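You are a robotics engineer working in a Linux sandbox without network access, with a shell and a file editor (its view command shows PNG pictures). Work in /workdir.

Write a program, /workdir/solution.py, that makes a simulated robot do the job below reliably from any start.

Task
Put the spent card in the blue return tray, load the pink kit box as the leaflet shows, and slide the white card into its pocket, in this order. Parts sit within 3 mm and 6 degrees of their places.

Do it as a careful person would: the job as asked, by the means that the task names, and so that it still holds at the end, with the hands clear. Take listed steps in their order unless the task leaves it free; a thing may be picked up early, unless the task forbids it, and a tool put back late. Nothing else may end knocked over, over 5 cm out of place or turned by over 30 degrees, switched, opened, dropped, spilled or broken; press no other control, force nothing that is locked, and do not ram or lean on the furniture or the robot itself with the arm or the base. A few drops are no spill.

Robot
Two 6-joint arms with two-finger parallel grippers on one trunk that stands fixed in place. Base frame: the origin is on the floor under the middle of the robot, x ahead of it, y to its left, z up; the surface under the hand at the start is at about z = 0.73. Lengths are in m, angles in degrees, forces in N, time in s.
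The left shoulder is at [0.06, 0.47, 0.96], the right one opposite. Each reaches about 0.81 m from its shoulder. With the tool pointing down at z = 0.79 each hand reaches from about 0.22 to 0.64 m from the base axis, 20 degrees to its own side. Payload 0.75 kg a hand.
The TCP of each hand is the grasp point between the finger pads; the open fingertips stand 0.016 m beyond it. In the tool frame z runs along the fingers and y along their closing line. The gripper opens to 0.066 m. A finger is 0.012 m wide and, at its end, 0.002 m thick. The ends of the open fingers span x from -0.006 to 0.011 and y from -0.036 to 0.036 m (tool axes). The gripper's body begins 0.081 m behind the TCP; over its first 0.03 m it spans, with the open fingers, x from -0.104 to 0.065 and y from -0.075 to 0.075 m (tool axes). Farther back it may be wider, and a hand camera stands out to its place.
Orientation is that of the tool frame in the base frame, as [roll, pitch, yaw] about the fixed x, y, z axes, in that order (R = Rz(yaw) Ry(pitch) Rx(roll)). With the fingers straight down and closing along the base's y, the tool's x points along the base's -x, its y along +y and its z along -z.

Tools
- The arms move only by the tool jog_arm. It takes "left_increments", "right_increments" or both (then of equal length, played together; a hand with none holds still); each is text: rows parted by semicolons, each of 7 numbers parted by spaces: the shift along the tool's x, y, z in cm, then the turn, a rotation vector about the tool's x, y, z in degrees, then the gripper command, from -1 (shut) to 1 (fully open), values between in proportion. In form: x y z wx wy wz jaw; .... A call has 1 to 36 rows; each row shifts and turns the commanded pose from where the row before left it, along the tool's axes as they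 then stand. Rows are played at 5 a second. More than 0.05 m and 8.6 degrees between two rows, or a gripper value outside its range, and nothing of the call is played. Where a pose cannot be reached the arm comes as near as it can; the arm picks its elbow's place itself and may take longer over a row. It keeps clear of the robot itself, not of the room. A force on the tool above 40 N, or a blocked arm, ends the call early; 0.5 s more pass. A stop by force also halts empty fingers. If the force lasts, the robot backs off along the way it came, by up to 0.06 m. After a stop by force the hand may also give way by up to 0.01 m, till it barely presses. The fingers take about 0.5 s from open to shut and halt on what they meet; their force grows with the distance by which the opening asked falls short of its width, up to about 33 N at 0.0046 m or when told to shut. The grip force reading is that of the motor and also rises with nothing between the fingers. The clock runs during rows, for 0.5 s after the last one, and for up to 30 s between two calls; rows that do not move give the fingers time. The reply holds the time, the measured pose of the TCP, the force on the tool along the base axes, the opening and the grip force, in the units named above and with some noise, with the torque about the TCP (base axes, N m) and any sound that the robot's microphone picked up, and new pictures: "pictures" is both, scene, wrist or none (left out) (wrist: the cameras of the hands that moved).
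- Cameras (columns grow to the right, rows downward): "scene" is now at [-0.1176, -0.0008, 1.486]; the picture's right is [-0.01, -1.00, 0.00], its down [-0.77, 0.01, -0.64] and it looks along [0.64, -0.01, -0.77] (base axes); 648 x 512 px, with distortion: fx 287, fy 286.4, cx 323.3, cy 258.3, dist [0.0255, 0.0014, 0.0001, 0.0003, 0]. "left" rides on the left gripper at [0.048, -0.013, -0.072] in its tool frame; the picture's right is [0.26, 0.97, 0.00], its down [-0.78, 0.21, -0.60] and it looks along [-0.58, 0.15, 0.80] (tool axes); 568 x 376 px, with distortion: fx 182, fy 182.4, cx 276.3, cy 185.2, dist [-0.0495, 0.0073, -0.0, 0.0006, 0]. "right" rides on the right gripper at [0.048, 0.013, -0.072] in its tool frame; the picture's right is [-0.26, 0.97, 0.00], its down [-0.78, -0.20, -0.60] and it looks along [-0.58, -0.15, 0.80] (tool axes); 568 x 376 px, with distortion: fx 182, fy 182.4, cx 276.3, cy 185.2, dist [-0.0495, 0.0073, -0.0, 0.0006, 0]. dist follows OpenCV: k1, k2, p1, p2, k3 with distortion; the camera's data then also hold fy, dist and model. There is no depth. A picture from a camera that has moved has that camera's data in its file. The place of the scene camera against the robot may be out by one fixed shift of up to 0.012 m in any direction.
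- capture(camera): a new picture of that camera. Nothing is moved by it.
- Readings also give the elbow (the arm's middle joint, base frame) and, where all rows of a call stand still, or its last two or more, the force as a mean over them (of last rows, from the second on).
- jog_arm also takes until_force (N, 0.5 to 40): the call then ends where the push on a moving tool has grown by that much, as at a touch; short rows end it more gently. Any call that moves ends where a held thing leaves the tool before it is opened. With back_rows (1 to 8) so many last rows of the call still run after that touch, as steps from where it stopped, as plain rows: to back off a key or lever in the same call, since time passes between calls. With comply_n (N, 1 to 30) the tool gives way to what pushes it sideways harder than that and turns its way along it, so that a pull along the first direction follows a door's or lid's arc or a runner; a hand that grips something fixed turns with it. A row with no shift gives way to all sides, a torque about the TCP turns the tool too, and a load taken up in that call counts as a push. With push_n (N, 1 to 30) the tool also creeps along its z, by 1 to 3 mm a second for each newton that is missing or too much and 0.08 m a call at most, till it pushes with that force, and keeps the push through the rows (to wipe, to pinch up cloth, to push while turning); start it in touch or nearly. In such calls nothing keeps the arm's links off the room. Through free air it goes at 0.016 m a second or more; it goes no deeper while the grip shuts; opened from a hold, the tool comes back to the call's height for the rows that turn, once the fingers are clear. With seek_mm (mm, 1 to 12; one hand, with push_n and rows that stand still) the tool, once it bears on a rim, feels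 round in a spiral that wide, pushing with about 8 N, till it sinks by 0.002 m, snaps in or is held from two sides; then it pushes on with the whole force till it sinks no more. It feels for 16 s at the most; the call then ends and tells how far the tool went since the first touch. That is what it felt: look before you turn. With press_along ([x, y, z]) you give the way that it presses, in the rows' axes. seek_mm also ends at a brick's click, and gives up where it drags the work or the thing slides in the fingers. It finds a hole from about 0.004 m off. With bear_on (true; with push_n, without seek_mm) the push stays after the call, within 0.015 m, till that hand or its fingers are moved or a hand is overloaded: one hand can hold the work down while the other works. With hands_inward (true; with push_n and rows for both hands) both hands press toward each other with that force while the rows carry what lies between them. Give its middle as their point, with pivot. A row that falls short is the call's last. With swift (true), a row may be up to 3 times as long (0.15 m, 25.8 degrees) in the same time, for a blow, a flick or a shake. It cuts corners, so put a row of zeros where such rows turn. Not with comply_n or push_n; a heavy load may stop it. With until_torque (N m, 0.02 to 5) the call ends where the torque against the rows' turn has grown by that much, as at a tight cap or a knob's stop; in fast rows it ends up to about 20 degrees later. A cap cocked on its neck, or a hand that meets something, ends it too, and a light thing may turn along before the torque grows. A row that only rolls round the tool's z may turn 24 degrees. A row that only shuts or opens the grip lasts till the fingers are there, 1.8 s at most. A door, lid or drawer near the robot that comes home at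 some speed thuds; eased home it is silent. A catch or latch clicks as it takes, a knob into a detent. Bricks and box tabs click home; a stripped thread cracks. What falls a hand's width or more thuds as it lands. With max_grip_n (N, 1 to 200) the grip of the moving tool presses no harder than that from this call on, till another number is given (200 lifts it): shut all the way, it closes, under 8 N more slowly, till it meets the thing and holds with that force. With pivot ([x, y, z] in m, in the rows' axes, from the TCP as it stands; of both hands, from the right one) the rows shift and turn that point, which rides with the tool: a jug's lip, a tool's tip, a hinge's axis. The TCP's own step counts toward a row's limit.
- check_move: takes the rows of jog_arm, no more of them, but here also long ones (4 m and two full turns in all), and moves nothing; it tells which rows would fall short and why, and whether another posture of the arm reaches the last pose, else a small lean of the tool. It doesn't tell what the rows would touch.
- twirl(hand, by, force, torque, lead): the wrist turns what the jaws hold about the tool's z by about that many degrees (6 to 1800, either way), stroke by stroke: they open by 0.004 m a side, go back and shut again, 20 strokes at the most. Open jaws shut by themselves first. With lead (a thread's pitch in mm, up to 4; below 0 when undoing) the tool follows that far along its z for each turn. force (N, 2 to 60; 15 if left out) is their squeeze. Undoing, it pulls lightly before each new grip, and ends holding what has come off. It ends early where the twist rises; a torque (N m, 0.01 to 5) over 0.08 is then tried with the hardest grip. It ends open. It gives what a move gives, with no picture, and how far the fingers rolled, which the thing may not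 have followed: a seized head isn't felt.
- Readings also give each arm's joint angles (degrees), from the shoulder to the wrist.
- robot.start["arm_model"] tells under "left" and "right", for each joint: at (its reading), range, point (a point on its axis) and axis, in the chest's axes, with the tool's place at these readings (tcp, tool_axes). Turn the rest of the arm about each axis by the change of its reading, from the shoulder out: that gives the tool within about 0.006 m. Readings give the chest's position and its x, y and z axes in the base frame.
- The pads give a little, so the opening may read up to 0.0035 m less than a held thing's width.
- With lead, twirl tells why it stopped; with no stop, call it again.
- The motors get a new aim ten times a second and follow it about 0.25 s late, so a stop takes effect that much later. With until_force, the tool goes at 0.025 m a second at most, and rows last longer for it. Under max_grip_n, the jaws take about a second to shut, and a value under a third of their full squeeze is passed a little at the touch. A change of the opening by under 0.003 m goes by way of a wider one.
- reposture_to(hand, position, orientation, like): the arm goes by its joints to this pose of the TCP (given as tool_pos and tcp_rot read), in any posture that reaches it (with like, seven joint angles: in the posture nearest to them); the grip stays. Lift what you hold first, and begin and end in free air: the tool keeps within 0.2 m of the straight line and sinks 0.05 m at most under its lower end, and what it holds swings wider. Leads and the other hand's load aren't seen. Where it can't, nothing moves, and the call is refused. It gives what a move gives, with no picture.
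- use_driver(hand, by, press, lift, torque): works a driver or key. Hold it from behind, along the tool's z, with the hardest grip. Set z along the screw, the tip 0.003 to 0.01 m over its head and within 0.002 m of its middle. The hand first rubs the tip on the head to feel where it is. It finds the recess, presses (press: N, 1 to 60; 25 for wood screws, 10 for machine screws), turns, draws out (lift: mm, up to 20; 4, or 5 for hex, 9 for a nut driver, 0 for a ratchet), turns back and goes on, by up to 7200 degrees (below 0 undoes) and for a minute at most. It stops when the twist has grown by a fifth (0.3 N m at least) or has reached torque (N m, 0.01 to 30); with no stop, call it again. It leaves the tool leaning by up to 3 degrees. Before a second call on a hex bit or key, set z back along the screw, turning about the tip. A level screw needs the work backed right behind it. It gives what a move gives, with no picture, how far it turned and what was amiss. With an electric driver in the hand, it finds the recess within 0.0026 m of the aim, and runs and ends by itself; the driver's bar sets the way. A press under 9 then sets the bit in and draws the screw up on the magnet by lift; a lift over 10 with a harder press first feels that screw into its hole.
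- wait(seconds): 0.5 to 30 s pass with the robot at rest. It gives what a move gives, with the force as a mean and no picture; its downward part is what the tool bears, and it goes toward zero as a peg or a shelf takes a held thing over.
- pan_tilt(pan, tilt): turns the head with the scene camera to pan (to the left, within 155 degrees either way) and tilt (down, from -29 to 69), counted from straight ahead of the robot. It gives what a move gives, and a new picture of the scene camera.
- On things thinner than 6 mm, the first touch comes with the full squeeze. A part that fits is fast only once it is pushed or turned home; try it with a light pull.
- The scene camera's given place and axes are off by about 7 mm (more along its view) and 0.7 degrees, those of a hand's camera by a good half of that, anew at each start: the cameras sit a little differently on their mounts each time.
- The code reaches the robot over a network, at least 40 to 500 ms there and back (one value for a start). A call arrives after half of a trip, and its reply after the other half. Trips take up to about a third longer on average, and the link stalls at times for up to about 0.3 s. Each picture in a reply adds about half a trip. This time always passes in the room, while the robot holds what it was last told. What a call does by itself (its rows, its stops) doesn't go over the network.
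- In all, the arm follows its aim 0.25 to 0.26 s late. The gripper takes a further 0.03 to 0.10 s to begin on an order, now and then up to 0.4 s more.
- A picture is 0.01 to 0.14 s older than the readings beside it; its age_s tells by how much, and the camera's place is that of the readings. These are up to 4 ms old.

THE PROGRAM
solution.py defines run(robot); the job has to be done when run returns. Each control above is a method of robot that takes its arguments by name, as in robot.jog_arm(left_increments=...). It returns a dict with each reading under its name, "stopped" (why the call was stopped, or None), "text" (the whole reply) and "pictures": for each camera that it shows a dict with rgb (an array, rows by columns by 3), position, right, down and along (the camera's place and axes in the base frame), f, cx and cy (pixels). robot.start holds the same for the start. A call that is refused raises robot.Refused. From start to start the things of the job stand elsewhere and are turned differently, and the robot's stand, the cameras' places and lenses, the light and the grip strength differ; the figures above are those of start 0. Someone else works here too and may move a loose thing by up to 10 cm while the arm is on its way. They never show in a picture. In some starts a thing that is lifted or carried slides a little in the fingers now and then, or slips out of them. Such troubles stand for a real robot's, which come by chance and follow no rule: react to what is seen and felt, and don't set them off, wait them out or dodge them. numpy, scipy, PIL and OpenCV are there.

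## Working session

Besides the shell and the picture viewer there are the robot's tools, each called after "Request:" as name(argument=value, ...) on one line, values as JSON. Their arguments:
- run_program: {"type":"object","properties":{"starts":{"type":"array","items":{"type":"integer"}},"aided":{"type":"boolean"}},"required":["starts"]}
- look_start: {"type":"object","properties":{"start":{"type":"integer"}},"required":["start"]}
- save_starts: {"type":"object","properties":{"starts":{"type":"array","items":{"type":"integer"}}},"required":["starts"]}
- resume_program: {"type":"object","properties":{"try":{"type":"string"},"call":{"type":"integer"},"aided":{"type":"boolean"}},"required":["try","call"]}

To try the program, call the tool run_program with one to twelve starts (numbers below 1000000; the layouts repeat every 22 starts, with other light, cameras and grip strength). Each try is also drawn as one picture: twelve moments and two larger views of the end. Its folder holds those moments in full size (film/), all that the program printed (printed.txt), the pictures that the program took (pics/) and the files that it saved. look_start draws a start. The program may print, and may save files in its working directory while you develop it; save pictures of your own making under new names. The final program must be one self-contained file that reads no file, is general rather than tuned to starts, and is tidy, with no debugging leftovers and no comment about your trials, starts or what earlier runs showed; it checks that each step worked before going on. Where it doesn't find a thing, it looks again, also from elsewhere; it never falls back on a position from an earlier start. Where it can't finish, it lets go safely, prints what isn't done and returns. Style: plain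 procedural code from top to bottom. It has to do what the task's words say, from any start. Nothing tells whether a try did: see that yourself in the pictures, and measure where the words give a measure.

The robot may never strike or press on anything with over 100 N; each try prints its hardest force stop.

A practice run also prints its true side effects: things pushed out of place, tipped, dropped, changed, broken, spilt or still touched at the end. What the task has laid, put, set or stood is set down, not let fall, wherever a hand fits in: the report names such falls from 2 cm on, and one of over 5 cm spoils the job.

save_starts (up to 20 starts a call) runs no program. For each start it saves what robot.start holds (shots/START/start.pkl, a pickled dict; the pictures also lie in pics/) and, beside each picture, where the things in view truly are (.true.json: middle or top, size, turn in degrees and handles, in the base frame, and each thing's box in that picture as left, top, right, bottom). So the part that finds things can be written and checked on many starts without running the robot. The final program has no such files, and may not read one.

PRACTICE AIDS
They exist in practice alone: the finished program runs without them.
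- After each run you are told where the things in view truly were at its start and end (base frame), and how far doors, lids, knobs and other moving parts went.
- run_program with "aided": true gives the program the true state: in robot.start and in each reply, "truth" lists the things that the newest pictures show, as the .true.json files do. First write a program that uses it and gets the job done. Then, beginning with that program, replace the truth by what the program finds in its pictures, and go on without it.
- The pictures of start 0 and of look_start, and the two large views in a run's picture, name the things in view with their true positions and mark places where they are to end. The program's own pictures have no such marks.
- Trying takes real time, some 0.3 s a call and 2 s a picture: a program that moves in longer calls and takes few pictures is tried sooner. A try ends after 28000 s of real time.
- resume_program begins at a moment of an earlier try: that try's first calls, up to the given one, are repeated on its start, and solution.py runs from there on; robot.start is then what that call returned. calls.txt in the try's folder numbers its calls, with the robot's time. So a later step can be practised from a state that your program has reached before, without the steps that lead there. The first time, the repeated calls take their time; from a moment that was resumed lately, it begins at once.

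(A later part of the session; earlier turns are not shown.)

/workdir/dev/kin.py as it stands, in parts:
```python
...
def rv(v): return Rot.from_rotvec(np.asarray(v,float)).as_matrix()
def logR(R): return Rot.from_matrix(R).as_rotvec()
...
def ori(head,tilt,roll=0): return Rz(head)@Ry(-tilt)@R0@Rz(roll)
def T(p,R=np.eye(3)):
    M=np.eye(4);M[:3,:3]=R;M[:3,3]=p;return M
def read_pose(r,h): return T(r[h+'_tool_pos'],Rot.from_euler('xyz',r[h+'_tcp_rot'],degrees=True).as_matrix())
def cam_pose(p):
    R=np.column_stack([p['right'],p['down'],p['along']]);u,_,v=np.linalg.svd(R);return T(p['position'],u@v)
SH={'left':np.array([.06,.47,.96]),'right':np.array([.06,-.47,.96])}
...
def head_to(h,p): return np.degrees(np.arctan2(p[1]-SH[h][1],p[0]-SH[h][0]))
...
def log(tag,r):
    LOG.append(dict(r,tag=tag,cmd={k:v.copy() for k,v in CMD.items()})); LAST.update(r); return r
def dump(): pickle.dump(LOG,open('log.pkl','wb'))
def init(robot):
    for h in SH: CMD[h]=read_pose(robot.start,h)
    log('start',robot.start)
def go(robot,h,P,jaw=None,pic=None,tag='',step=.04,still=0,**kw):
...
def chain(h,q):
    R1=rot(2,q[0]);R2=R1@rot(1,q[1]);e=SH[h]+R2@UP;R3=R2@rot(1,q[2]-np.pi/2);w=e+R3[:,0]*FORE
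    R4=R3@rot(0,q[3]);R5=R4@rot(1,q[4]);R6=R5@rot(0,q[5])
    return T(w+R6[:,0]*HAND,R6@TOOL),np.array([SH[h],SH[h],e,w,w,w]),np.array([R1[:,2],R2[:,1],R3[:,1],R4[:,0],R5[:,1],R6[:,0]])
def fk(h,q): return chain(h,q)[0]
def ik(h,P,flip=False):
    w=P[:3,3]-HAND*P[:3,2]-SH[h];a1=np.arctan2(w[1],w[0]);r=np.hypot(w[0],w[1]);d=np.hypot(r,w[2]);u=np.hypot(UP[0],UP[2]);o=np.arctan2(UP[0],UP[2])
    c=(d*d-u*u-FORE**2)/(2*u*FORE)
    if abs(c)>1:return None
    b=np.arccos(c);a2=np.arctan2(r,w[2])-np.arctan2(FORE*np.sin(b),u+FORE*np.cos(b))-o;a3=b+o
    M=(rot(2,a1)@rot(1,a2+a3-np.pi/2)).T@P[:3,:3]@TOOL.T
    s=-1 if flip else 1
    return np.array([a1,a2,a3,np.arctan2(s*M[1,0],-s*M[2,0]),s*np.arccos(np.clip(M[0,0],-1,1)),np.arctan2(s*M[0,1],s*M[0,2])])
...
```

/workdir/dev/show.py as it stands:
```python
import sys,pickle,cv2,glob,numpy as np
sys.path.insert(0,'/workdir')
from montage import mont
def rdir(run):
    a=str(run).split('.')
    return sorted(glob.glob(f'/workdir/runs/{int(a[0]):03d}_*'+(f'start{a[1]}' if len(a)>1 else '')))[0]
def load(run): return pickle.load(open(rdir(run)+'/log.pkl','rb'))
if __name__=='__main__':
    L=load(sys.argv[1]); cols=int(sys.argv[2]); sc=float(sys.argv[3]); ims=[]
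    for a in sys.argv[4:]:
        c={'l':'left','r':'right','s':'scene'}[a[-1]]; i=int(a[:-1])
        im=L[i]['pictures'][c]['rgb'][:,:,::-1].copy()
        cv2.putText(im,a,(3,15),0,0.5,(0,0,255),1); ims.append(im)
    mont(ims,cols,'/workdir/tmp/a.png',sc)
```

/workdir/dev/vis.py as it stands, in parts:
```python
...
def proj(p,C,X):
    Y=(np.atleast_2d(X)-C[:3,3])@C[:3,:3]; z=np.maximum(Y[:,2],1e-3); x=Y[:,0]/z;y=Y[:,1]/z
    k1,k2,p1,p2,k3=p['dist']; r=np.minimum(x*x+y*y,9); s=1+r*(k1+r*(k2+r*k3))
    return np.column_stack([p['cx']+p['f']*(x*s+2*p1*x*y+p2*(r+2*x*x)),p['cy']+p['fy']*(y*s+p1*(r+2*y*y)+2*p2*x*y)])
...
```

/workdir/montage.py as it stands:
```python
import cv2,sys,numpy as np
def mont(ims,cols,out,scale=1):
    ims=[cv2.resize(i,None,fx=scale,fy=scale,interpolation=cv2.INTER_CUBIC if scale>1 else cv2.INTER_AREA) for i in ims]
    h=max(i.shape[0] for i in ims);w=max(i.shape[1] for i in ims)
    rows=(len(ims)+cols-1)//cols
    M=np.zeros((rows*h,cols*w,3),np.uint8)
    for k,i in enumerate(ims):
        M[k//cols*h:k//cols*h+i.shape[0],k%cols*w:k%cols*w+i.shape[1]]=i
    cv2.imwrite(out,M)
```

View /workdir/tmp/a.png

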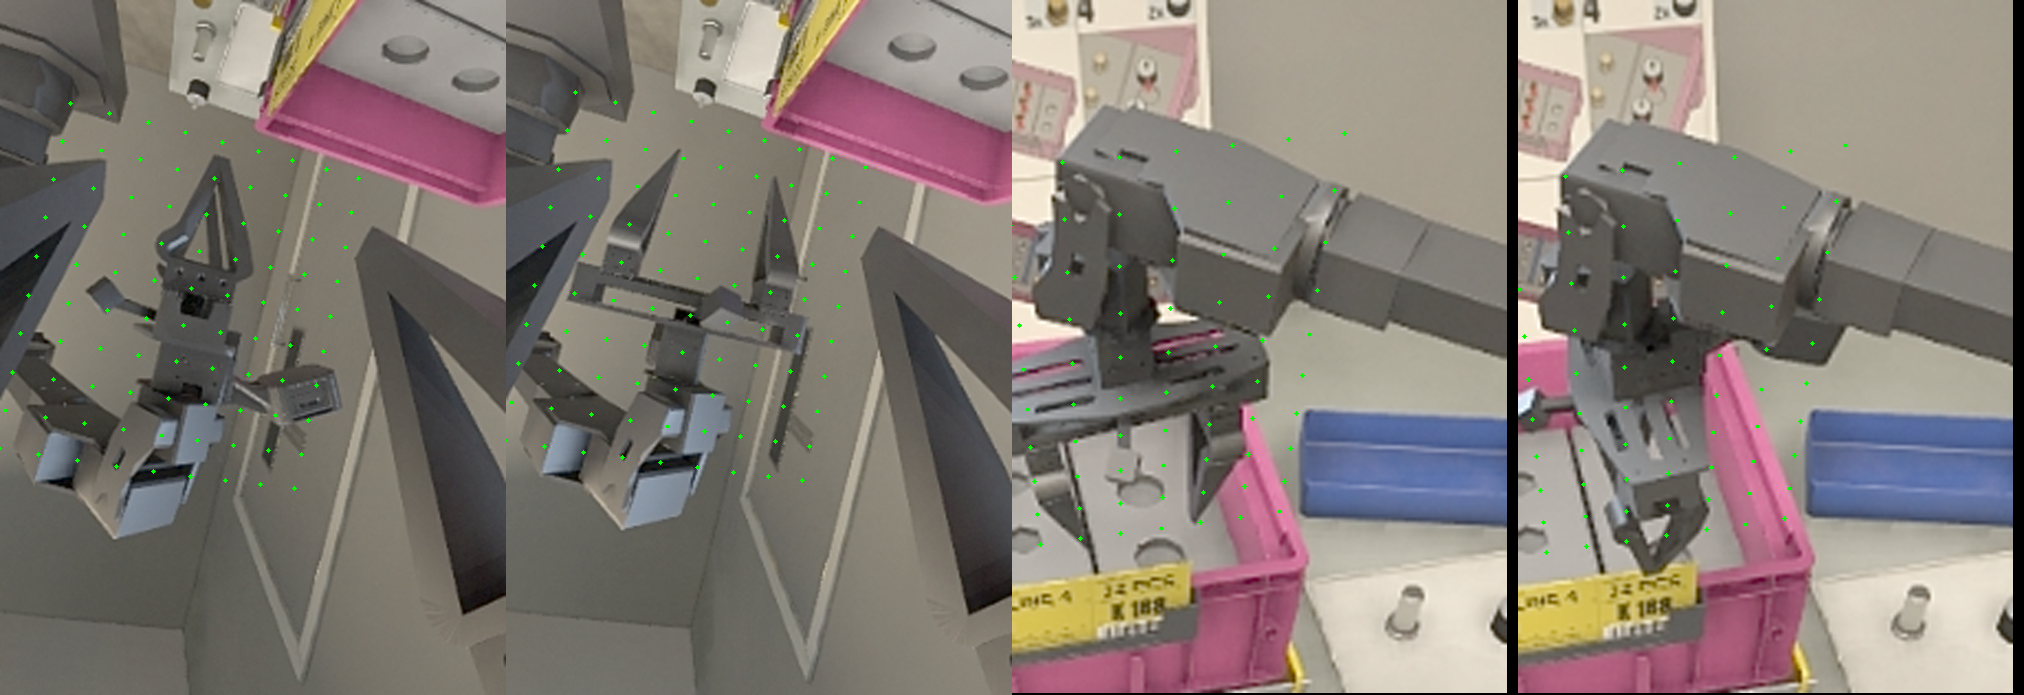

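```bash
cd /workdir; cat > dev/edge.py <<'E'
from vis import *
from scipy.ndimage import gaussian_filter1d
G0=dict(rim=.917,ox=.1485,oy=.198,ix=.1325,iy=.182,zf=.82,fx=.1325,fy=.173,sl=.06,sr=-.06,sw=.005,row=.075,py=.122,hy=0,by=-.114,bx=.041,pr=.017,hr=.0155,br=.022,nx=0,fx0=0,fy0=0)
def line(a,b,N,kind,step=.005,n=None):
    a,b=np.array(a,float),np.array(b,float);n=n or max(2,int(round(np.linalg.norm(b-a)/step)));t=(np.arange(n)[:,None]+.5)/n
    d=(b-a)/np.linalg.norm(b-a)
    return np.hstack([a+t*(b-a),np.tile([*d,*N,kind],(n,1))])
def circle(c,r,kind,n=28):
    a=np.arange(n)*2*np.pi/n;N=np.column_stack([np.cos(a),np.sin(a),0*a])
    return np.column_stack([c+r*N,np.cross([0,0,1],N),N,np.full(n,kind)])
def hexagon(c,r,kind,yaw=0,n=4):
    out=[]
    for a in (yaw+30+60*np.arange(6))*D:
        N=np.array([np.cos(a),np.sin(a),0]);t=np.cross([0,0,1],N)*r*.5
        out.append(line(c+r*N-t,c+r*N+t,N,kind,n=n))
    return np.vstack(out)
# kinds: 0 rim outer,1 rim inner,2 foam edge,3 slot,4 nest
def model(g):
    E=[]
    for s in(1,-1):
        E+=[line([s*g['ox'],-.18,g['rim']],[s*g['ox'],.18,g['rim']],[s,0,1],0),line([-.13,s*g['oy'],g['rim']],[.13,s*g['oy'],g['rim']],[0,s,1],0)]
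        E+=[line([s*g['ix'],-.17,g['rim']],[s*g['ix'],.17,g['rim']],[-s,0,1],1)]
        x=s*g['fx']+g['fx0'];y=s*g['fy']+g['fy0']
        E+=[line([x,-.165,g['zf']],[x,.165,g['zf']],[-s,0,0],2),line([-.125,y,g['zf']],[.125,y,g['zf']],[0,-s,0],2)]
    for k in('sl','sr'):E.append(line([-.125,g[k],g['zf']],[.125,g[k],g['zf']],[0,1,0],3))
    for i in(-1,0,1):
        E+=[circle(np.array([g['nx']+i*g['row'],g['py'],g['zf']]),g['pr'],4),hexagon(np.array([g['nx']+i*g['row'],g['hy'],g['zf']]),g['hr'],4)]
        if i:E.append(circle(np.array([g['nx']+i*g['bx'],g['by'],g['zf']]),g['br'],4))
    return np.vstack(E)
def visible(E,c,g):
    X,N,k=E[:,:3],E[:,6:9],E[:,9];v=c-X
    side=(v[:,:2]*N[:,:2]).sum(1)
    ok=np.where(k<2,side*v[:,2]<0,True)&(np.abs(side)>.004)|(k>2)
    ok&=~((k==0)&(v[:,2]<0))
    t=np.clip((g['rim']-X[:,2])/np.maximum(v[:,2],1e-6),0,1);Q=X+v*t[:,None]
    return ok&((k<2)|(np.abs(Q[:,0])<g['ix']-.003)&(np.abs(Q[:,1])<g['iy']-.003))
def sample(img,uv,n,offs):
    t=n[:,::-1]*[1,-1];out=0
    for a in(-1,0,1):
        q=(uv[:,None]+a*t[:,None]+offs[None,:,None]*n[:,None]).astype(np.float32)
        out=out+cv2.remap(img,q[...,0],q[...,1],cv2.INTER_LINEAR,borderMode=cv2.BORDER_REPLICATE)
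    return out/3
def normals(p,C,E):
    uv=proj(p,C,E[:,:3]);t=proj(p,C,E[:,:3]+1e-4*E[:,3:6])-uv;o=proj(p,C,E[:,:3]+1e-4*E[:,6:9])-uv
    n=t[:,::-1]*[1,-1];n/=np.linalg.norm(n,axis=1)[:,None]+1e-12;s=(n*o).sum(1)
    Y=(E[:,:3]-C[:3,3])@C[:3,:3];h,w=p['rgb'].shape[:2]
    ok=(Y[:,2]>.02)&(np.hypot(Y[:,0],Y[:,1])<2.3*Y[:,2])&(uv[:,0]>4)&(uv[:,0]<w-5)&(uv[:,1]>4)&(uv[:,1]<h-5)
    return uv,n*np.sign(s)[:,None],np.abs(s)*1e4,ok
def peak(S,offs,reach):
    S=np.where(np.abs(offs)<=reach+.5,S,0);i=np.clip(np.argmax(S*(1-.35*(offs/reach)**2),1),1,len(offs)-2);r=np.arange(len(S))
    a,b,c=S[r,i-1],S[r,i],S[r,i+1]
    return offs[i]+.5*np.clip(.5*(a-c)/np.minimum(a-2*b+c,-1e-6),-.5,.5),np.where((a>0)&(c>0),b,0)
def match(p,C,E,reach,free,sw=.005):
    uv,n,scale,ok=normals(p,C,E);idx=np.flatnonzero(ok)
    if len(idx)<5:return idx,uv[idx],n[idx]
    uv,n,scale,k=uv[idx],n[idx],scale[idx],E[idx,9]
    offs=np.arange(-reach-8,reach+8.1,.5);P=sample(p['rgb'].astype(np.float32),uv,n,offs);F=sample(free,uv,n,offs)>.99
    R,Gr,B=P[...,0],P[...,1],P[...,2];lum=P.mean(2);pk=np.minimum(R-Gr,2*(B-Gr)+.25*(R-Gr))/(lum+12);sat=(P.max(2)-P.min(2))/(lum+12)
    sh=lambda A,d:np.roll(A,-d,1)
    dg=lambda A:gaussian_filter1d(A,1.6,axis=1,order=1)
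    pink=np.clip(-dg(R-Gr)/(sh(lum,-5)+12),0,None)*(sh(pk,-5)>.3)*(sh(pk,6)<.15)*(sh(sat,6)<.4)*(sh(lum,6)>25)
    w=np.clip(np.round(scale*sw+3),4,14).astype(int);j=np.arange(len(offs));r=np.arange(len(idx))[:,None]
    lo,hi=np.clip(j-w[:,None],0,len(offs)-1),np.clip(j+w[:,None],0,len(offs)-1)
    cs=np.cumsum(lum,1);hw=np.maximum((w-3),1)[:,None];a,b=np.clip(j-hw,1,len(offs)-1),np.clip(j+hw,0,len(offs)-1)
    mid=(cs[r,b]-cs[r,a-1])/(b-a+1);side=(lum[r,lo]+lum[r,hi])/2
    slot=np.clip(1-mid/(side+5),0,None)*(np.abs(lum[r,lo]-lum[r,hi])<.4*side)*(sat[r,lo]<.4)*(sat[r,hi]<.4)*.2
    nest=np.clip(dg(lum)/(sh(lum,4)+12),0,None)*(sh(sat,4)<.4)*(sh(sat,-4)<.5)
    S=np.where((k<3)[:,None],pink,np.where((k==3)[:,None],slot,nest))*(F&sh(F,4)&sh(F,-4))
    o,s=peak(S,offs,reach);ok=s>np.array([.04,.04,.04,.04,.012])[k.astype(int)]
    return idx[ok],(uv+o[:,None]*n)[ok],n[ok]
def nudge(C,x): return T(C[:3,3]+x[:3],rv(x[3:6])@C[:3,:3])
def solve(p,C,C0,X,uv,n,sig,prior):
    for it in range(4):
        r=((proj(p,C,X)-uv)*n).sum(1)
        J=np.column_stack([(((proj(p,nudge(C,e*1e-5),X)-uv)*n).sum(1)-r)*1e5 for e in np.eye(6)])
        w=1/(1+(r/sig)**2)**2/max(sig,1.)**2;x=np.r_[C[:3,3]-C0[:3,3],logR(C[:3,:3]@C0[:3,:3].T)]
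        H=J.T@(J*w[:,None]);C=nudge(C,-np.linalg.solve(H+prior,J.T@(w*r)+prior@x))
    return C,r,H
def free_mask(p):
    im=p['rgb'].astype(np.float32);lum=im.mean(2);sat=(im.max(2)-im.min(2))/(lum+12)
    d=((lum<.42*np.percentile(lum,80))&(sat<.55)).astype(np.uint8);d=cv2.morphologyEx(d,cv2.MORPH_OPEN,np.ones((9,9)))
    return (1-cv2.dilate(d,np.ones((7,7)))).astype(np.float32)
def fit(p,C0,g,sched=(36,28,20,12,7,4,3,2.5)):
    E=model(g);C=C0;free=free_mask(p);prior=np.diag([1/.02**2]*3+[1/.07**2]*3)
    for reach in sched:
        sel=np.flatnonzero(visible(E,C[:3,3],g)&((E[:,9]<4)|(reach<5)))
        i,uv,n=match(p,C,E[sel],reach,free,g['sw']);i=sel[i]
        C,r,H=solve(p,C,C0,E[i,:3],uv,n,max(reach*.5,1),prior)
    return C,i,uv,n,r,H
def draw(p,C,E,i,uv,r,s=2):
    im=cv2.resize(p['rgb'][:,:,::-1],None,fx=s,fy=s,interpolation=cv2.INTER_CUBIC)
    for u,e in zip(proj(p,C,E[i,:3]),r): cv2.circle(im,tuple(int(v*16) for v in (u+.5)*s-.5),20,(0,255,0) if abs(e)<1 else (0,0,255),-1,cv2.LINE_AA,4)
    return im
E
cat > dev/ba.py <<'E'
from edge import *
from scipy.optimize import least_squares
from scipy.sparse import lil_matrix
np.set_printoptions(suppress=True,linewidth=200,precision=2)
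V=[]
for run in('5.6','5.4'):
    L=load(run);B=L[0]['B']
    for j,r in enumerate(L):
        if r['tag']=='view':
            h=list(r['pictures'])[0];p=r['pictures'][h];C=cam_pose(p);C[:3,3]-=B
            V.append(dict(run=run,j=j,h=h,p=p,C=C,C0=C.copy()))
g=dict(G0)
for rnd in range(3):
    for v in V:
        v['C'],v['i'],v['uv'],v['n'],v['r'],v['H']=fit(v['p'],v['C0'] if rnd<2 else v['C'],g,**({} if rnd<2 else dict(sched=(4,3,2.5))))
    U=[v for v in V if np.median(np.abs(v['r']))<.8 and len(v['r'])>150]
    keys=[k for k in g if k not in('rim','oy','sw')]
    print(rnd,len(U),len(V),np.median([np.median(np.abs(v['r'])) for v in V]))
    for it in range(6):
        E=model(g);dE=[(model({**g,k:g[k]+1e-6})[:,:3]-E[:,:3]) for k in keys];A=np.eye(len(keys))*1e3;b=np.zeros(len(keys))
        for v in U:
            p,i,uv,n=v['p'],v['i'],v['uv'],v['n'];v['C'],_,_=solve(p,v['C'],v['C0'],E[i,:3],uv,n,1,np.eye(6)*10);C=v['C']
            f=lambda C,X:((proj(p,C,X)-uv)*n).sum(1);r=f(C,E[i,:3]);w=1/(1+r*r)**2;v['r']=r
            J=np.column_stack([(f(nudge(C,e*1e-6),E[i,:3])-r)*1e6 for e in np.eye(6)]);K=np.column_stack([(f(C,E[i,:3]+d[i])-r)*1e6 for d in dE])
            K=K-J@np.linalg.solve(J.T@(J*w[:,None])+np.eye(6)*10,J.T@(K*w[:,None]));A+=K.T@(K*w[:,None]);b+=K.T@(w*r)
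        for k,d in zip(keys,np.linalg.solve(A,b)):g[k]-=d
    print({k:round(float(x)*1e3,1) for k,x in g.items()})
pickle.dump((g,V),open('/workdir/tmp/ba.pkl','wb'))
print([(v['run'],v['j'],len(v['r']),round(float(np.median(np.abs(v['r']))),2)) for v in V if not any(v is u for u in U)])
mont([draw(v['p'],v['C'],model(g),v['i'],v['uv'],v['r']) for v in V[::18]],2,'/workdir/tmp/a.png',.75)
E
cd dev; time python3 ba.py
```

```text
0 70 104 0.6508908319869802
{'rim': 917.0, 'ox': 148.7, 'oy': 198.0, 'ix': 136.0, 'iy': 182.0, 'zf': 832.8, 'fx': 133.2, 'fy': 173.3, 'sl': 55.8, 'sr': -55.6, 'sw': 5.0, 'row': 70.6, 'py': 112.0, 'hy': 0.0, 'by': -110.7, 'bx': 40.1, 'pr': 15.7, 'hr': 14.9, 'br': 20.8, 'nx': -0.0, 'fx0': 0.5, 'fy0': 0.1}
1 103 104 0.2658932273684901
{'rim': 917.0, 'ox': 148.6, 'oy': 198.0, 'ix': 136.4, 'iy': 182.0, 'zf': 835.5, 'fx': 132.8, 'fy': 173.0, 'sl': 54.8, 'sr': -54.9, 'sw': 5.0, 'row': 69.9, 'py': 109.6, 'hy': -0.1, 'by': -109.8, 'bx': 39.9, 'pr': 15.8, 'hr': 14.9, 'br': 20.9, 'nx': -0.7, 'fx0': 0.3, 'fy0': 0.1}
2 104 104 0.13794008499165572
{'rim': 917.0, 'ox': 148.6, 'oy': 198.0, 'ix': 136.4, 'iy': 182.0, 'zf': 835.6, 'fx': 132.8, 'fy': 173.1, 'sl': 54.8, 'sr': -54.9, 'sw': 5.0, 'row': 69.9, 'py': 109.6, 'hy': -0.1, 'by': -109.8, 'bx': 39.9, 'pr': 15.8, 'hr': 14.9, 'br': 20.9, 'nx': -0.7, 'fx0': 0.3, 'fy0': 0.2}
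[]
real	2m32.689s
user	2m30.067s
sys	0m0.796s
```

View /workdir/tmp/a.png

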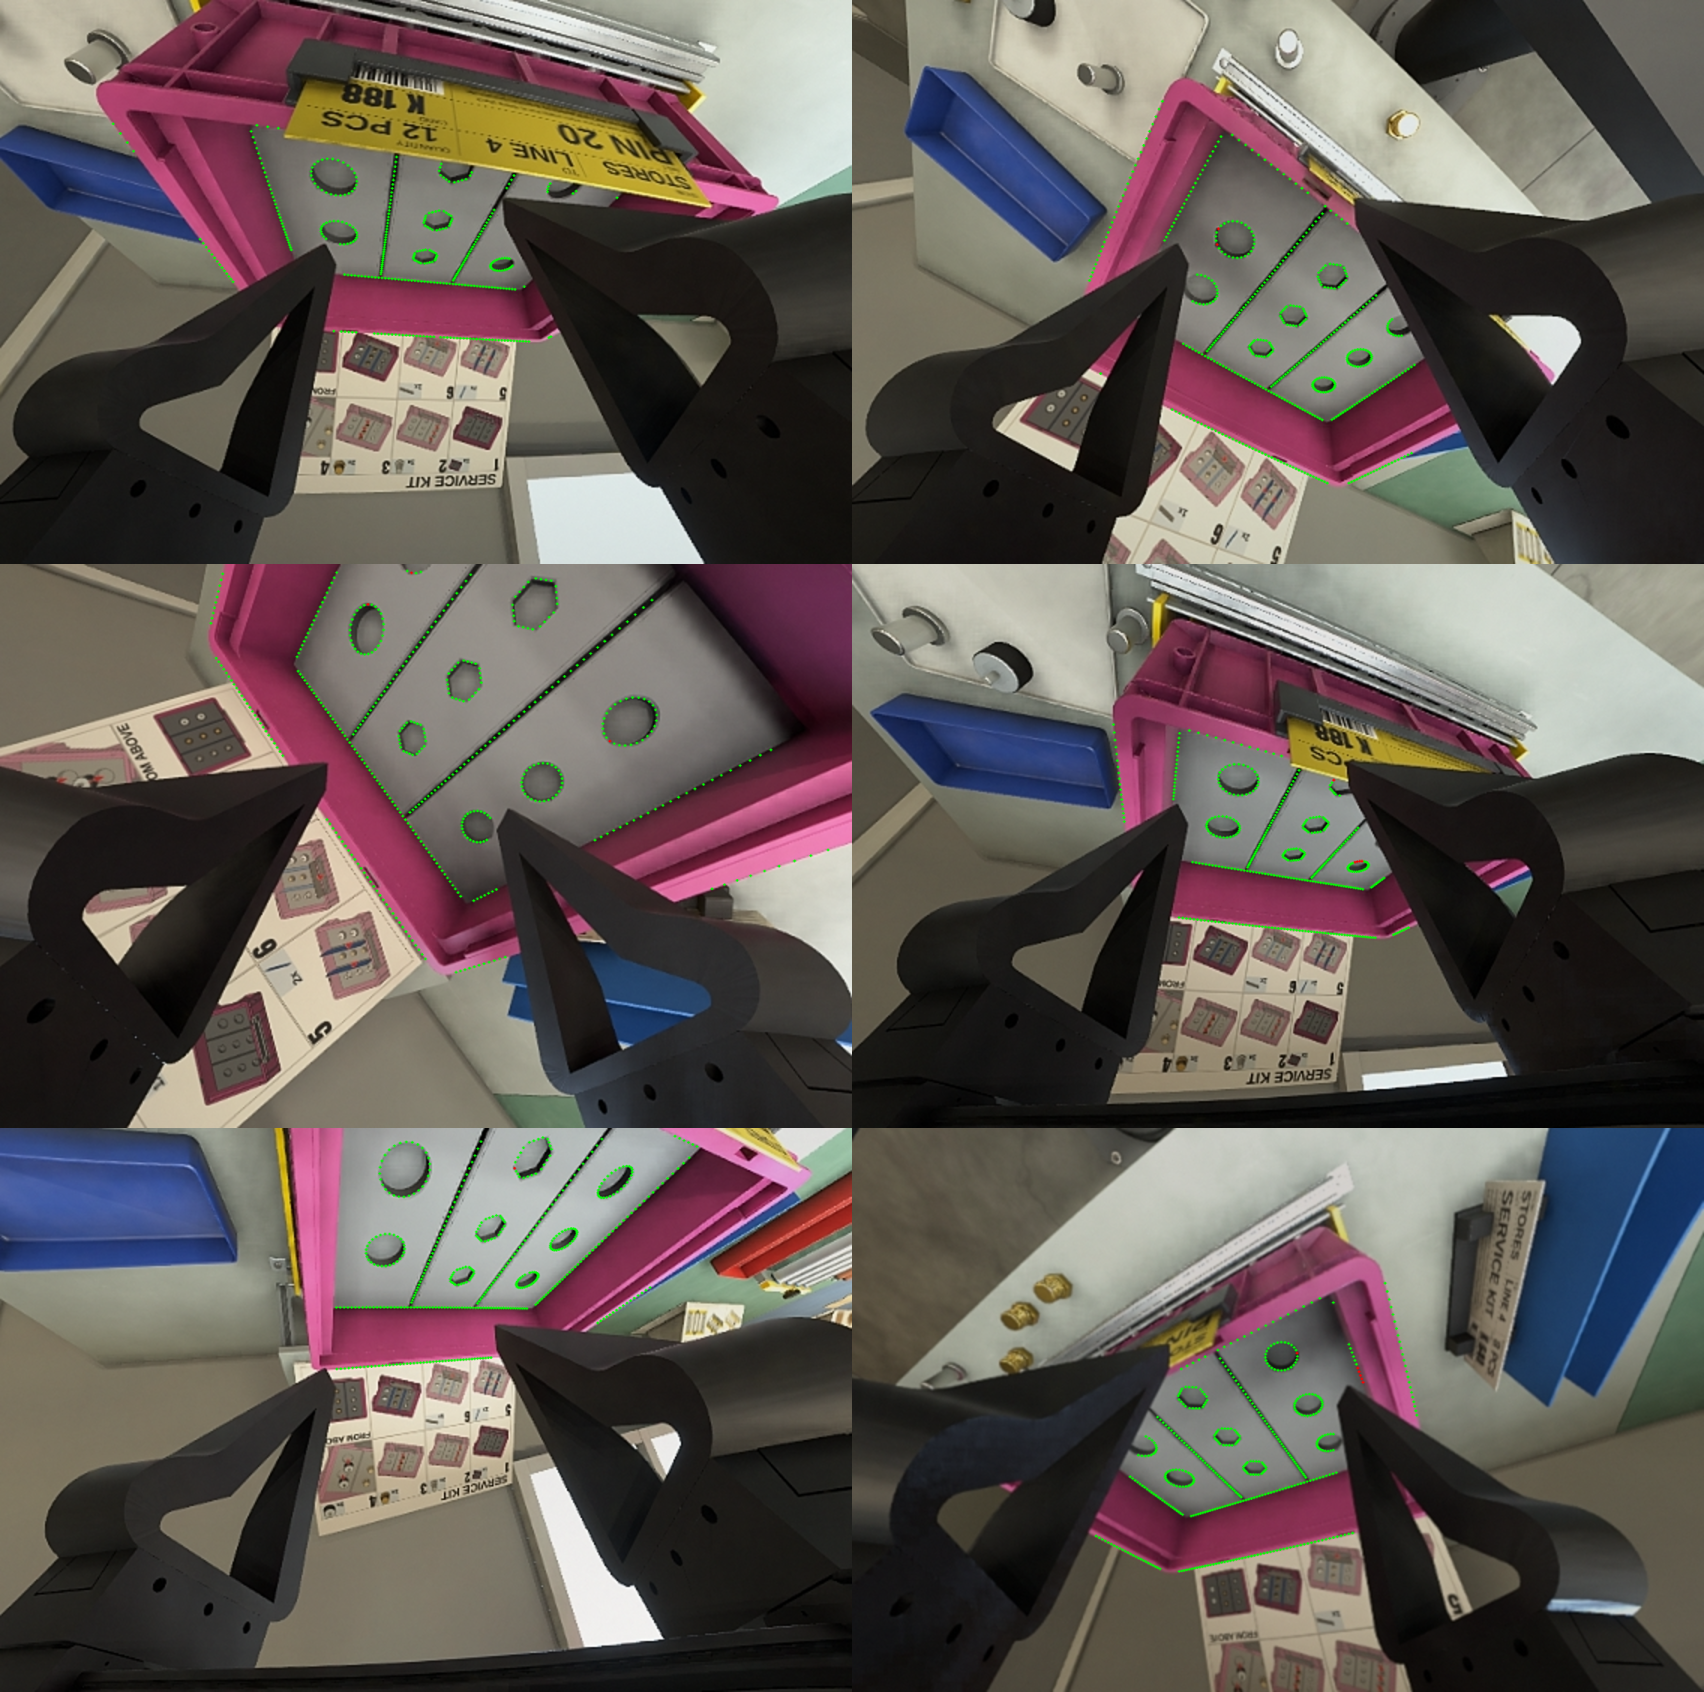

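```bash
cd /workdir
cat > dev/kfit.py <<'E'
from edge import *
from scipy.optimize import least_squares
np.set_printoptions(suppress=True,linewidth=200,precision=2)
g,V=pickle.load(open('/workdir/tmp/ba.pkl','rb'))
MASS=[(1,.8,[.02,0,.21]),(2,.32,[.12,0,0]),(3,.41,[.25,0,0]),(5,.7,[.1,0,.02])]
def grav(h,q):
    P,o,a=chain(h,q);R=P[:3,:3]
    pts=[(1,.8,o[1]+.7*(o[2]-o[1])),(2,.32,o[2]+.45*(o[3]-o[2])),(3,.41,o[2]+.85*(o[3]-o[2])),(4,.12,o[3]+.045*R[:,2]),(5,.6,P[:3,3]+R@[-.025,0,-.105])]
    return np.array([sum(m*9.81*np.cross(c-o[j],[0,0,-1])@a[j] for k,m,c in pts if k>=j) for j in range(6)])
if __name__=='__main__':
  for run in('5.6','5.4'):
    L=load(run);B=L[0]['B']
    for h in SH:
        U=[v for v in V if v['run']==run and v['h']==h]
        M0=np.linalg.inv(read_pose(L[U[0]['j']],h))@U[0]['C0'];M0[:3,3]+=np.linalg.inv(read_pose(L[U[0]['j']],h))[:3,:3]@B
        Q=[ik(h,read_pose(L[v['j']],h)) for v in U];Qc=[ik(h,L[v['j']]['cmd'][h]) for v in U];Tq=[grav(h,q) for q in Q]
        def res(x,mode):
            M=M0@T(x[:3],rv(x[3:6]));out=[]
            for v,q,qc,tq in zip(U,Q,Qc,Tq):
                dq=x[6:12]+(x[12:18]*tq if mode>0 else 0)+(x[18:24]*np.tanh(tq/.05) if mode>1 else 0)+(x[24:30]*np.tanh((q-qc)/.003) if mode>2 else 0)
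                C=fk(h,q+dq)@M;C=T(x[30:33],rv(x[33:36]))@C;C[:3,3]-=B
                out.append(np.r_[(v['C'][:3,3]-C[:3,3])*1e3,logR(v['C'][:3,:3]@C[:3,:3].T)/D*5])
            return np.r_[np.ravel(out),x[:3]/.005,x[3:6]/.02,x[6:30]/.1,x[30:33]/.002,x[33:]/.002]
        for mode in range(4):
            s=least_squares(res,np.zeros(36),args=(mode,));r=s.fun[:len(U)*6].reshape(-1,6)
            print(run,h,mode,'rms mm',r[:,:3].std(0),'deg',r[:,3:].std(0)/5)
            if mode>0:print('    mount',s.x[:3]*1e3,s.x[3:6]/D,'off',s.x[6:12]/D,'flex',s.x[12:18]/D,'play',s.x[18:24]/D,'dir',s.x[24:30]/D,'base',s.x[30:33]*1e3,s.x[33:]/D)
E
cd dev; time python3 kfit.py
```

```text
5.6 left 0 rms mm [0.35 0.48 0.71] deg [0.08 0.07 0.07]
5.6 left 1 rms mm [0.37 0.46 0.7 ] deg [0.08 0.07 0.06]
    mount [0.05 1.08 0.79] [-0.12  0.16 -0.12] off [-0.24  0.14 -0.18  1.89  0.38 -4.68] flex [-0.   -0.02  0.14 -0.37 -0.46 -0.3 ] play [ 0.  0.  0.  0. -0. -0.] dir [-0.  0. -0. -0.  0. -0.] base [ 1.53 -1.32 -0.25] [ 0.21 -0.08 -0.05]
5.6 left 2 rms mm [0.37 0.47 0.7 ] deg [0.07 0.07 0.06]
    mount [0.05 1.06 0.78] [-0.12  0.16 -0.12] off [-0.24  0.06 -0.12  1.89  0.86 -4.68] flex [-0.   -0.02  0.15 -0.33 -0.37  0.1 ] play [ 0.    0.06 -0.12 -0.01 -0.51 -0.03] dir [ 0. -0. -0. -0. -0.  0.] base [ 1.53 -1.31 -0.28] [ 0.21 -0.08 -0.05]
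5.6 left 3 rms mm [0.36 0.48 0.66] deg [0.08 0.07 0.06]
    mount [0.03 1.08 0.69] [-0.1   0.16 -0.12] off [-0.25  0.02 -0.13  1.06  1.   -4.7 ] flex [-0.   -0.    0.16 -0.4  -0.35 -0.11] play [ 0.    0.02 -0.13 -0.01 -0.67 -0.03] dir [ 0.01  0.03  0.01  0.85 -0.   -0.02] base [ 1.38 -1.38 -0.24] [ 0.21 -0.06 -0.04]
5.6 right 0 rms mm [13.56  1.79  8.36] deg [0.3  1.99 0.33]
5.6 right 1 rms mm [13.49  1.83  8.4 ] deg [0.31 1.94 0.3 ]
    mount [ 1.07  7.19 -7.32] [ 0.53 -0.29 -0.34] off [ 0.84  1.    5.38 -2.51  3.7  -1.17] flex [ 0.   -0.08 -1.88 -3.05  1.46 -4.08] play [ 0.  0. -0.  0. -0. -0.] dir [ 0. -0. -0.  0.  0. -0.] base [-0.95 -2.56 -7.56] [-0.09  0.82 -0.03]
5.6 right 2 rms mm [13.56  1.86  8.39] deg [0.37 1.89 0.31]
    mount [ 1.12  7.2  -7.57] [ 0.62 -0.28 -0.34] off [ 0.79  0.48  2.59 -2.49  3.84 -1.23] flex [ 0.   -0.07 -1.85 -1.04  1.65 -2.29] play [-0.    0.48  2.59 -0.48 -0.19 -0.14] dir [-0. -0.  0. -0. -0. -0.] base [-1.14 -2.67 -8.26] [-0.1   0.82 -0.04]
5.6 right 3 rms mm [13.48  2.14  8.25] deg [0.37 1.9  0.35]
    mount [ 1.21  7.24 -7.07] [ 0.53 -0.25 -0.32] off [ 0.78  0.51  2.77 -2.52  4.01 -1.25] flex [ 0.   -0.07 -1.97 -0.02  1.52 -5.31] play [ 0.    0.51  2.77 -0.57 -0.17 -0.18] dir [ 0.06 -0.08 -0.25 -0.19 -0.07  0.09] base [-0.09 -3.83 -8.45] [-0.13  0.73 -0.01]
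5.4 left 0 rms mm [10.08  2.04  4.81] deg [0.2  1.38 0.18]
5.4 left 1 rms mm [9.95 2.06 4.69] deg [0.37 1.23 0.33]
    mount [-1.62  0.63 -9.74] [0.32 0.91 0.96] off [-0.27  4.08 -2.87 -1.64  2.61  3.89] flex [-0.   -0.2  -0.   -3.47 -1.28 18.7 ] play [ 0. -0. -0. -0. -0. -0.] dir [-0.  0.  0.  0. -0. -0.] base [4.89 9.2  2.99] [-0.42  0.21 -0.1 ]
5.4 left 2 rms mm [9.98 2.04 4.65] deg [0.38 1.2  0.3 ]
    mount [-1.64  0.59 -9.72] [0.31 0.91 0.95] off [-0.25  2.04 -1.49 -1.66  2.54  3.9 ] flex [-0.   -0.2   0.04 -2.26 -1.67 35.64] play [ 0.    2.04 -1.49 -0.21  0.18 -1.32] dir [-0. -0. -0. -0.  0.  0.] base [4.86 8.98 3.13] [-0.43  0.2  -0.1 ]
5.4 left 3 rms mm [9.94 2.04 4.59] deg [0.39 1.18 0.31]
    mount [ -1.32   0.88 -10.39] [0.35 0.94 0.96] off [-0.46  2.18 -1.23 -1.39  2.35  3.83] flex [ 0.   -0.21 -0.11 -2.48 -1.9  34.56] play [ 0.    2.18 -1.23 -0.32  0.2  -1.33] dir [ 0.18  0.06  0.08  0.41  0.07 -0.03] base [ 4.54 10.02  3.96] [-0.42  0.23 -0.09]
5.4 right 0 rms mm [0.44 0.77 0.57] deg [0.12 0.1  0.06]
5.4 right 1 rms mm [0.43 0.75 0.54] deg [0.11 0.1  0.05]
    mount [-0.19  3.39 -6.65] [0.14 0.18 0.28] off [-0.58  0.11 -1.56  1.87  1.41  2.58] flex [-0.   -0.01  0.31 -0.28 -0.67  0.35] play [-0.  0.  0.  0. -0. -0.] dir [ 0. -0.  0.  0.  0.  0.] base [ 0.54 -0.87 -0.33] [0.04 0.1  0.01]
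5.4 right 2 rms mm [0.43 0.75 0.53] deg [0.11 0.1  0.06]
    mount [-0.18  3.38 -6.65] [0.14 0.18 0.28] off [-0.58  0.05 -0.81  1.87  0.77  2.58] flex [ 0.   -0.01  0.32 -0.16 -0.73  0.95] play [-0.    0.05 -0.81 -0.03  0.67 -0.05] dir [-0. -0. -0.  0.  0.  0.] base [ 0.53 -0.87 -0.34] [0.04 0.1  0.01]
5.4 right 3 rms mm [0.44 0.76 0.52] deg [0.11 0.1  0.06]
    mount [-0.2   3.41 -6.64] [0.13 0.18 0.27] off [-0.59  0.08 -0.81  1.9   0.41  2.57] flex [ 0.   -0.02  0.32 -0.1  -0.79  0.92] play [-0.    0.08 -0.81 -0.03  1.06 -0.05] dir [-0.01 -0.01 -0.02  0.02 -0.03 -0.02] base [ 0.54 -0.92 -0.35] [0.03 0.1  0.01]
real	0m43.094s
user	0m41.046s
sys	0m0.539s
```

```bash
cd /workdir; cat > dev/kfit2.py <<'E'
from kfit import *
for run in('5.6','5.4'):
    L=load(run);B=L[0]['B']
    for h in SH:
        U=[v for v in V if v['run']==run and v['h']==h]
        M0=np.linalg.inv(read_pose(L[U[0]['j']],h))@U[0]['C0'];M0[:3,3]+=np.linalg.inv(read_pose(L[U[0]['j']],h))[:3,:3]@B
        Q=[ik(h,read_pose(L[v['j']],h)) for v in U];Qc=[ik(h,L[v['j']]['cmd'][h]) for v in U];Tq=[grav(h,q) for q in Q]
        def res(x,mode,use):
            M=M0@T(x[:3],rv(x[3:6]));out=[]
            for v,q,qc,tq,u in zip(U,Q,Qc,Tq,use):
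                dq=x[6:12]+(x[12:18]*tq if mode&1 else 0)+(x[18:24]*np.sin(q) +x[36:42]*np.cos(q) if mode&2 else 0)+(x[24:30]*np.tanh((q-qc)/.003) if mode&4 else 0)
                C=fk(h,q+dq)@M;C=T(x[30:33])@C;C[:3,3]-=B
                Y=np.linalg.inv(C)@[0,0,.86,1]
                out.append(u*np.r_[((v['C']@Y)[:3]-[0,0,.86])*1e3,logR(v['C'][:3,:3]@C[:3,:3].T)/D*3])
            return np.r_[np.ravel(out),x[:3]/.01,x[3:6]/.03,x[6:12]/.1,x[12:30]/.03,x[30:33]/.0005,x[33:]/.03]
        s=least_squares(res,np.zeros(42),args=(0,np.ones(26)),loss='soft_l1');r=s.fun[:len(U)*6].reshape(-1,6);use=np.abs(r).max(1)<4;print('out',[(U[i]['j'],len(U[i]['r'])) for i in np.flatnonzero(~use)])
        for mode in (0,1,2,4):
            s=least_squares(res,np.zeros(42),args=(mode,use));r=s.fun[:len(U)*6].reshape(-1,6)
            print(run,h,mode,'rms mm',r[:,:3].std(0),'deg',r[:,3:].std(0)/3,{0:s.x[6:12],1:s.x[12:18],2:np.r_[s.x[18:24],s.x[36:]],4:s.x[24:30]}[mode]/D,*((s.x[:3]*1e3,s.x[3:6]/D,s.x[30:33]*1e3) if mode==0 else ()))
E
cd dev; python3 kfit2.py
cat > ../tmp/t.py <<'E'
import sys; sys.path.insert(0,'/workdir/dev')
from kfit import *
rows=[]
for run in('5.6','5.4'):
    L=load(run)
    for h in SH:
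        for j in range(1,len(L)):
            if L[j]['tag']=='view' and h in L[j]['pictures']:
                q=ik(h,read_pose(L[j],h));qc=ik(h,L[j]['cmd'][h]);qp=ik(h,read_pose(L[j-1],h));rows.append((run,h,(q-qc)/D,(qc-qp)/D,grav(h,q)))
im=np.full((600,1800,3),255,np.uint8)
for k in range(6):
    for run,h,e,d,t in rows:
        col={('5.6','left'):(255,0,0),('5.6','right'):(0,160,0),('5.4','left'):(0,0,255),('5.4','right'):(0,0,0)}[run,h]
        cv2.circle(im,(int(300*k+150+np.clip(d[k]*4,-140,140)),int(150-e[k]*50)),3,col,-1)
        cv2.circle(im,(int(300*k+150+t[k]*[1,14,30,200,200,600][k]),int(450-e[k]*50)),3,col,-1 if d[k]>0 else 1)
    cv2.line(im,(300*k,0),(300*k,600),0)
for y in range(0,600,50):cv2.line(im,(0,y),(1800,y),(0,0,0) if y%300==150 else (220,220,220))
cv2.imwrite('/workdir/tmp/a.png',im)
E
python3 ../tmp/t.py
```

```text
out []
5.6 left 0 rms mm [0.56 0.6  0.78] deg [0.08 0.1  0.11] [-0.46  0.56 -0.51  1.93  0.6  -4.58] [-1.12  1.14  0.88] [-0.14  0.32 -0.24] [ 0.67 -1.04  0.25]
5.6 left 1 rms mm [0.58 0.57 0.73] deg [0.08 0.1  0.1 ] [-0.   -0.06  0.09 -0.57 -0.26  0.12]
5.6 left 2 rms mm [0.42 0.33 0.69] deg [0.09 0.09 0.14] [-0.05 -0.21  0.54  0.13 -0.15 -0.05 -0.49 -0.68 -0.29  0.14 -0.44 -0.11]
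5.6 left 4 rms mm [0.58 0.62 0.69] deg [0.09 0.1  0.11] [0.01 0.05 0.03 0.14 0.01 0.02]
out [(10, 236), (20, 152)]
5.6 right 0 rms mm [0.67 1.09 1.44] deg [0.11 0.12 0.12] [ 0.29  1.17 -1.27 -2.47  3.67 -1.6 ] [-0.54  2.86  0.29] [-0.03 -0.07 -0.21] [2.63 1.33 0.18]
5.6 right 1 rms mm [0.55 1.22 0.64] deg [0.18 0.12 0.1 ] [ 0.   -0.15  0.14 -0.89 -0.   -0.1 ]
5.6 right 2 rms mm [0.58 0.54 0.46] deg [0.19 0.11 0.17] [-0.93 -0.49  0.45  0.37 -0.29 -0.14  0.29 -0.34 -0.41  0.   -0.47  0.  ]
5.6 right 4 rms mm [0.68 1.07 1.27] deg [0.14 0.13 0.12] [ 0.04  0.08 -0.01  0.12 -0.02  0.03]
out [(55, 300)]
5.4 left 0 rms mm [0.47 0.8  0.82] deg [0.14 0.12 0.12] [ 0.91  0.6  -0.85 -1.4   2.56  4.81] [ 5.02 -2.12 -2.15] [-0.05  0.06  0.42] [ 1.41 -0.72  0.24]
5.4 left 1 rms mm [0.46 0.85 0.62] deg [0.14 0.13 0.12] [-0.   -0.06  0.03 -0.36  0.12 -0.39]
5.4 left 2 rms mm [0.3  0.43 0.5 ] deg [0.14 0.14 0.13] [-0.66  0.43  0.06  0.16  0.89 -0.12 -0.15 -0.06 -0.87  0.61 -0.28  0.06]
5.4 left 4 rms mm [0.47 0.77 0.76] deg [0.15 0.12 0.12] [0.04 0.03 0.02 0.   0.02 0.08]
out []
5.4 right 0 rms mm [0.26 0.46 0.31] deg [0.13 0.1  0.06] [-0.74  0.04 -0.32  1.87  1.16  2.39] [-0.5   3.06 -5.66] [0.13 0.18 0.42] [ 0.41 -0.1   0.03]
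5.4 right 1 rms mm [0.24 0.44 0.29] deg [0.12 0.1  0.06] [ 0.   -0.02  0.17 -0.19 -0.38  0.12]
5.4 right 2 rms mm [0.31 0.33 0.25] deg [0.12 0.09 0.08] [-0.39 -0.08 -0.11 -0.    0.02 -0.05 -0.13  0.34  0.06 -0.1  -0.02 -0.04]
5.4 right 4 rms mm [0.27 0.45 0.32] deg [0.13 0.09 0.06] [-0.    0.01  0.    0.02 -0.01 -0.01]
```

View /workdir/tmp/a.png

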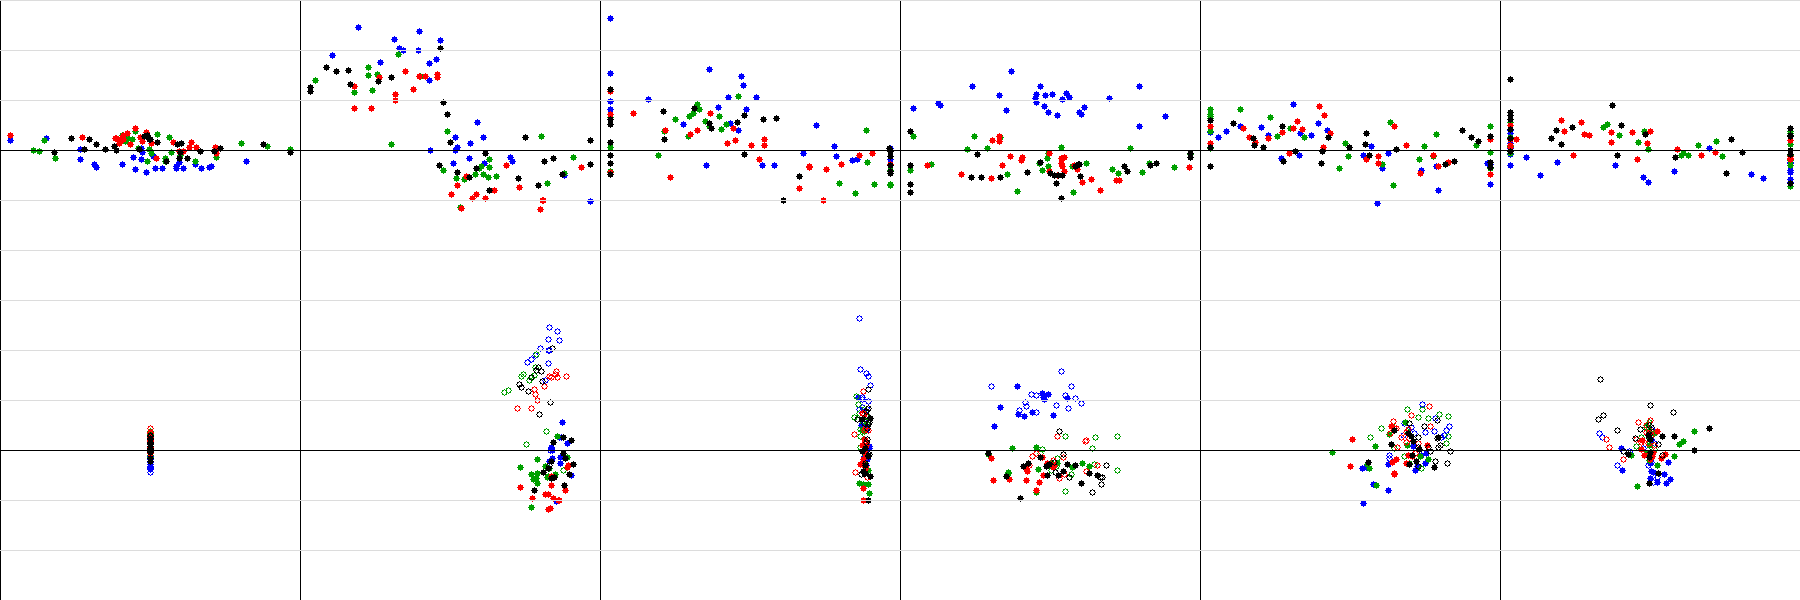

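```bash
cd /workdir; cat > dev/e3.py <<'E'
def run(robot):
    init(robot)
    try:
        for h,p in(('right',[.52,-.12,.99]),('left',[.35,.35,.99])):
            P=T(p,ori(head_to(h,p),35 if h=='right' else 10))
            go(robot,h,P,tag='pose',still=2)
            q0=ik(h,P);amp=np.array([.8,2,1.6,1.2,1.2,1.2])*D
            seq=np.r_[np.arange(0,1,.1),np.arange(1,-1,-.1),np.arange(-1,1.01,.1)]
            for s in seq: go(robot,h,fk(h,q0+s*amp),tag='tri'+h)
            for i in range(3): log('tri'+h,robot.wait(seconds=2))
            go(robot,h,T([.33,.45*np.sign(p[1]),1.05],ori(0,0)))
    finally: dump()
    print(' \n'*3000)
E
cat dev/kin.py dev/e3.py > solution.py
```

```text
(no output)
```

Request:
run_program(starts=[6])

```text
start 6: the program ran to its end; ended at 123 s after 112 calls; force stops 0; side effects: none; picture: runs/006_start6/film.png
truly, at the start (base frame, m): spent card middle [0.368, -0.05, 0.907], turned -90.0 degrees; blue return tray top [0.623, -0.458, 0.733], turned -105.0 degrees; divider middle [0.584, 0.328, 0.786], turned -117.0 degrees; divider middle [0.561, 0.283, 0.786], turned -117.0 degrees; flanged pin middle [0.442, -0.381, 0.759], turned 11.0 degrees; flanged pin middle [0.293, -0.395, 0.755], turned 101.0 degrees; flanged pin middle [0.306, -0.223, 0.755], turned -144.0 degrees; hex stopper middle [0.282, -0.301, 0.747], turned 166.0 degrees; hex stopper middle [0.458, -0.57, 0.747], turned 86.0 degrees; hex stopper middle [0.287, -0.077, 0.747], turned 70.0 degrees; bump stop middle [0.421, -0.48, 0.757], turned -102.0 degrees; bump stop middle [0.304, -0.568, 0.753], turned -83.0 degrees; order card middle [0.538, 0.238, 0.775], turned -27.0 degrees; scrap tray middle [0.465, 0.775, 0.752],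 turned -90.0 degrees; picking tray middle [0.42, -0.415, 0.735], turned -90.0 degrees; kit box middle [0.514, -0.05, 0.844], turned -90.0 degrees
truly, at the end (base frame, m): spent card middle [0.368, -0.05, 0.907], turned -90.0 degrees; blue return tray top [0.623, -0.458, 0.733], turned -105.0 degrees; divider middle [0.584, 0.328, 0.786], turned -117.0 degrees; divider middle [0.561, 0.283, 0.786], turned -117.0 degrees; flanged pin middle [0.442, -0.381, 0.759], turned 11.0 degrees; flanged pin middle [0.293, -0.395, 0.755], turned 101.0 degrees; flanged pin middle [0.306, -0.223, 0.755], turned -144.0 degrees; hex stopper middle [0.282, -0.301, 0.747], turned 166.0 degrees; hex stopper middle [0.458, -0.57, 0.747], turned 86.0 degrees; hex stopper middle [0.287, -0.077, 0.747], turned 70.0 degrees; bump stop middle [0.421, -0.48, 0.757], turned -102.0 degrees; bump stop middle [0.304, -0.568, 0.753], turned -83.0 degrees; order card middle [0.538, 0.238, 0.775], turned -27.0 degrees; picking tray middle [0.42, -0.415, 0.735], turned -90.0 degrees; slotted stand middle [0.561, 0.283, 0.745], turned -117.0 degrees; return tray middle [0.623, -0.458, 0.752], turned -105.0 degrees
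```

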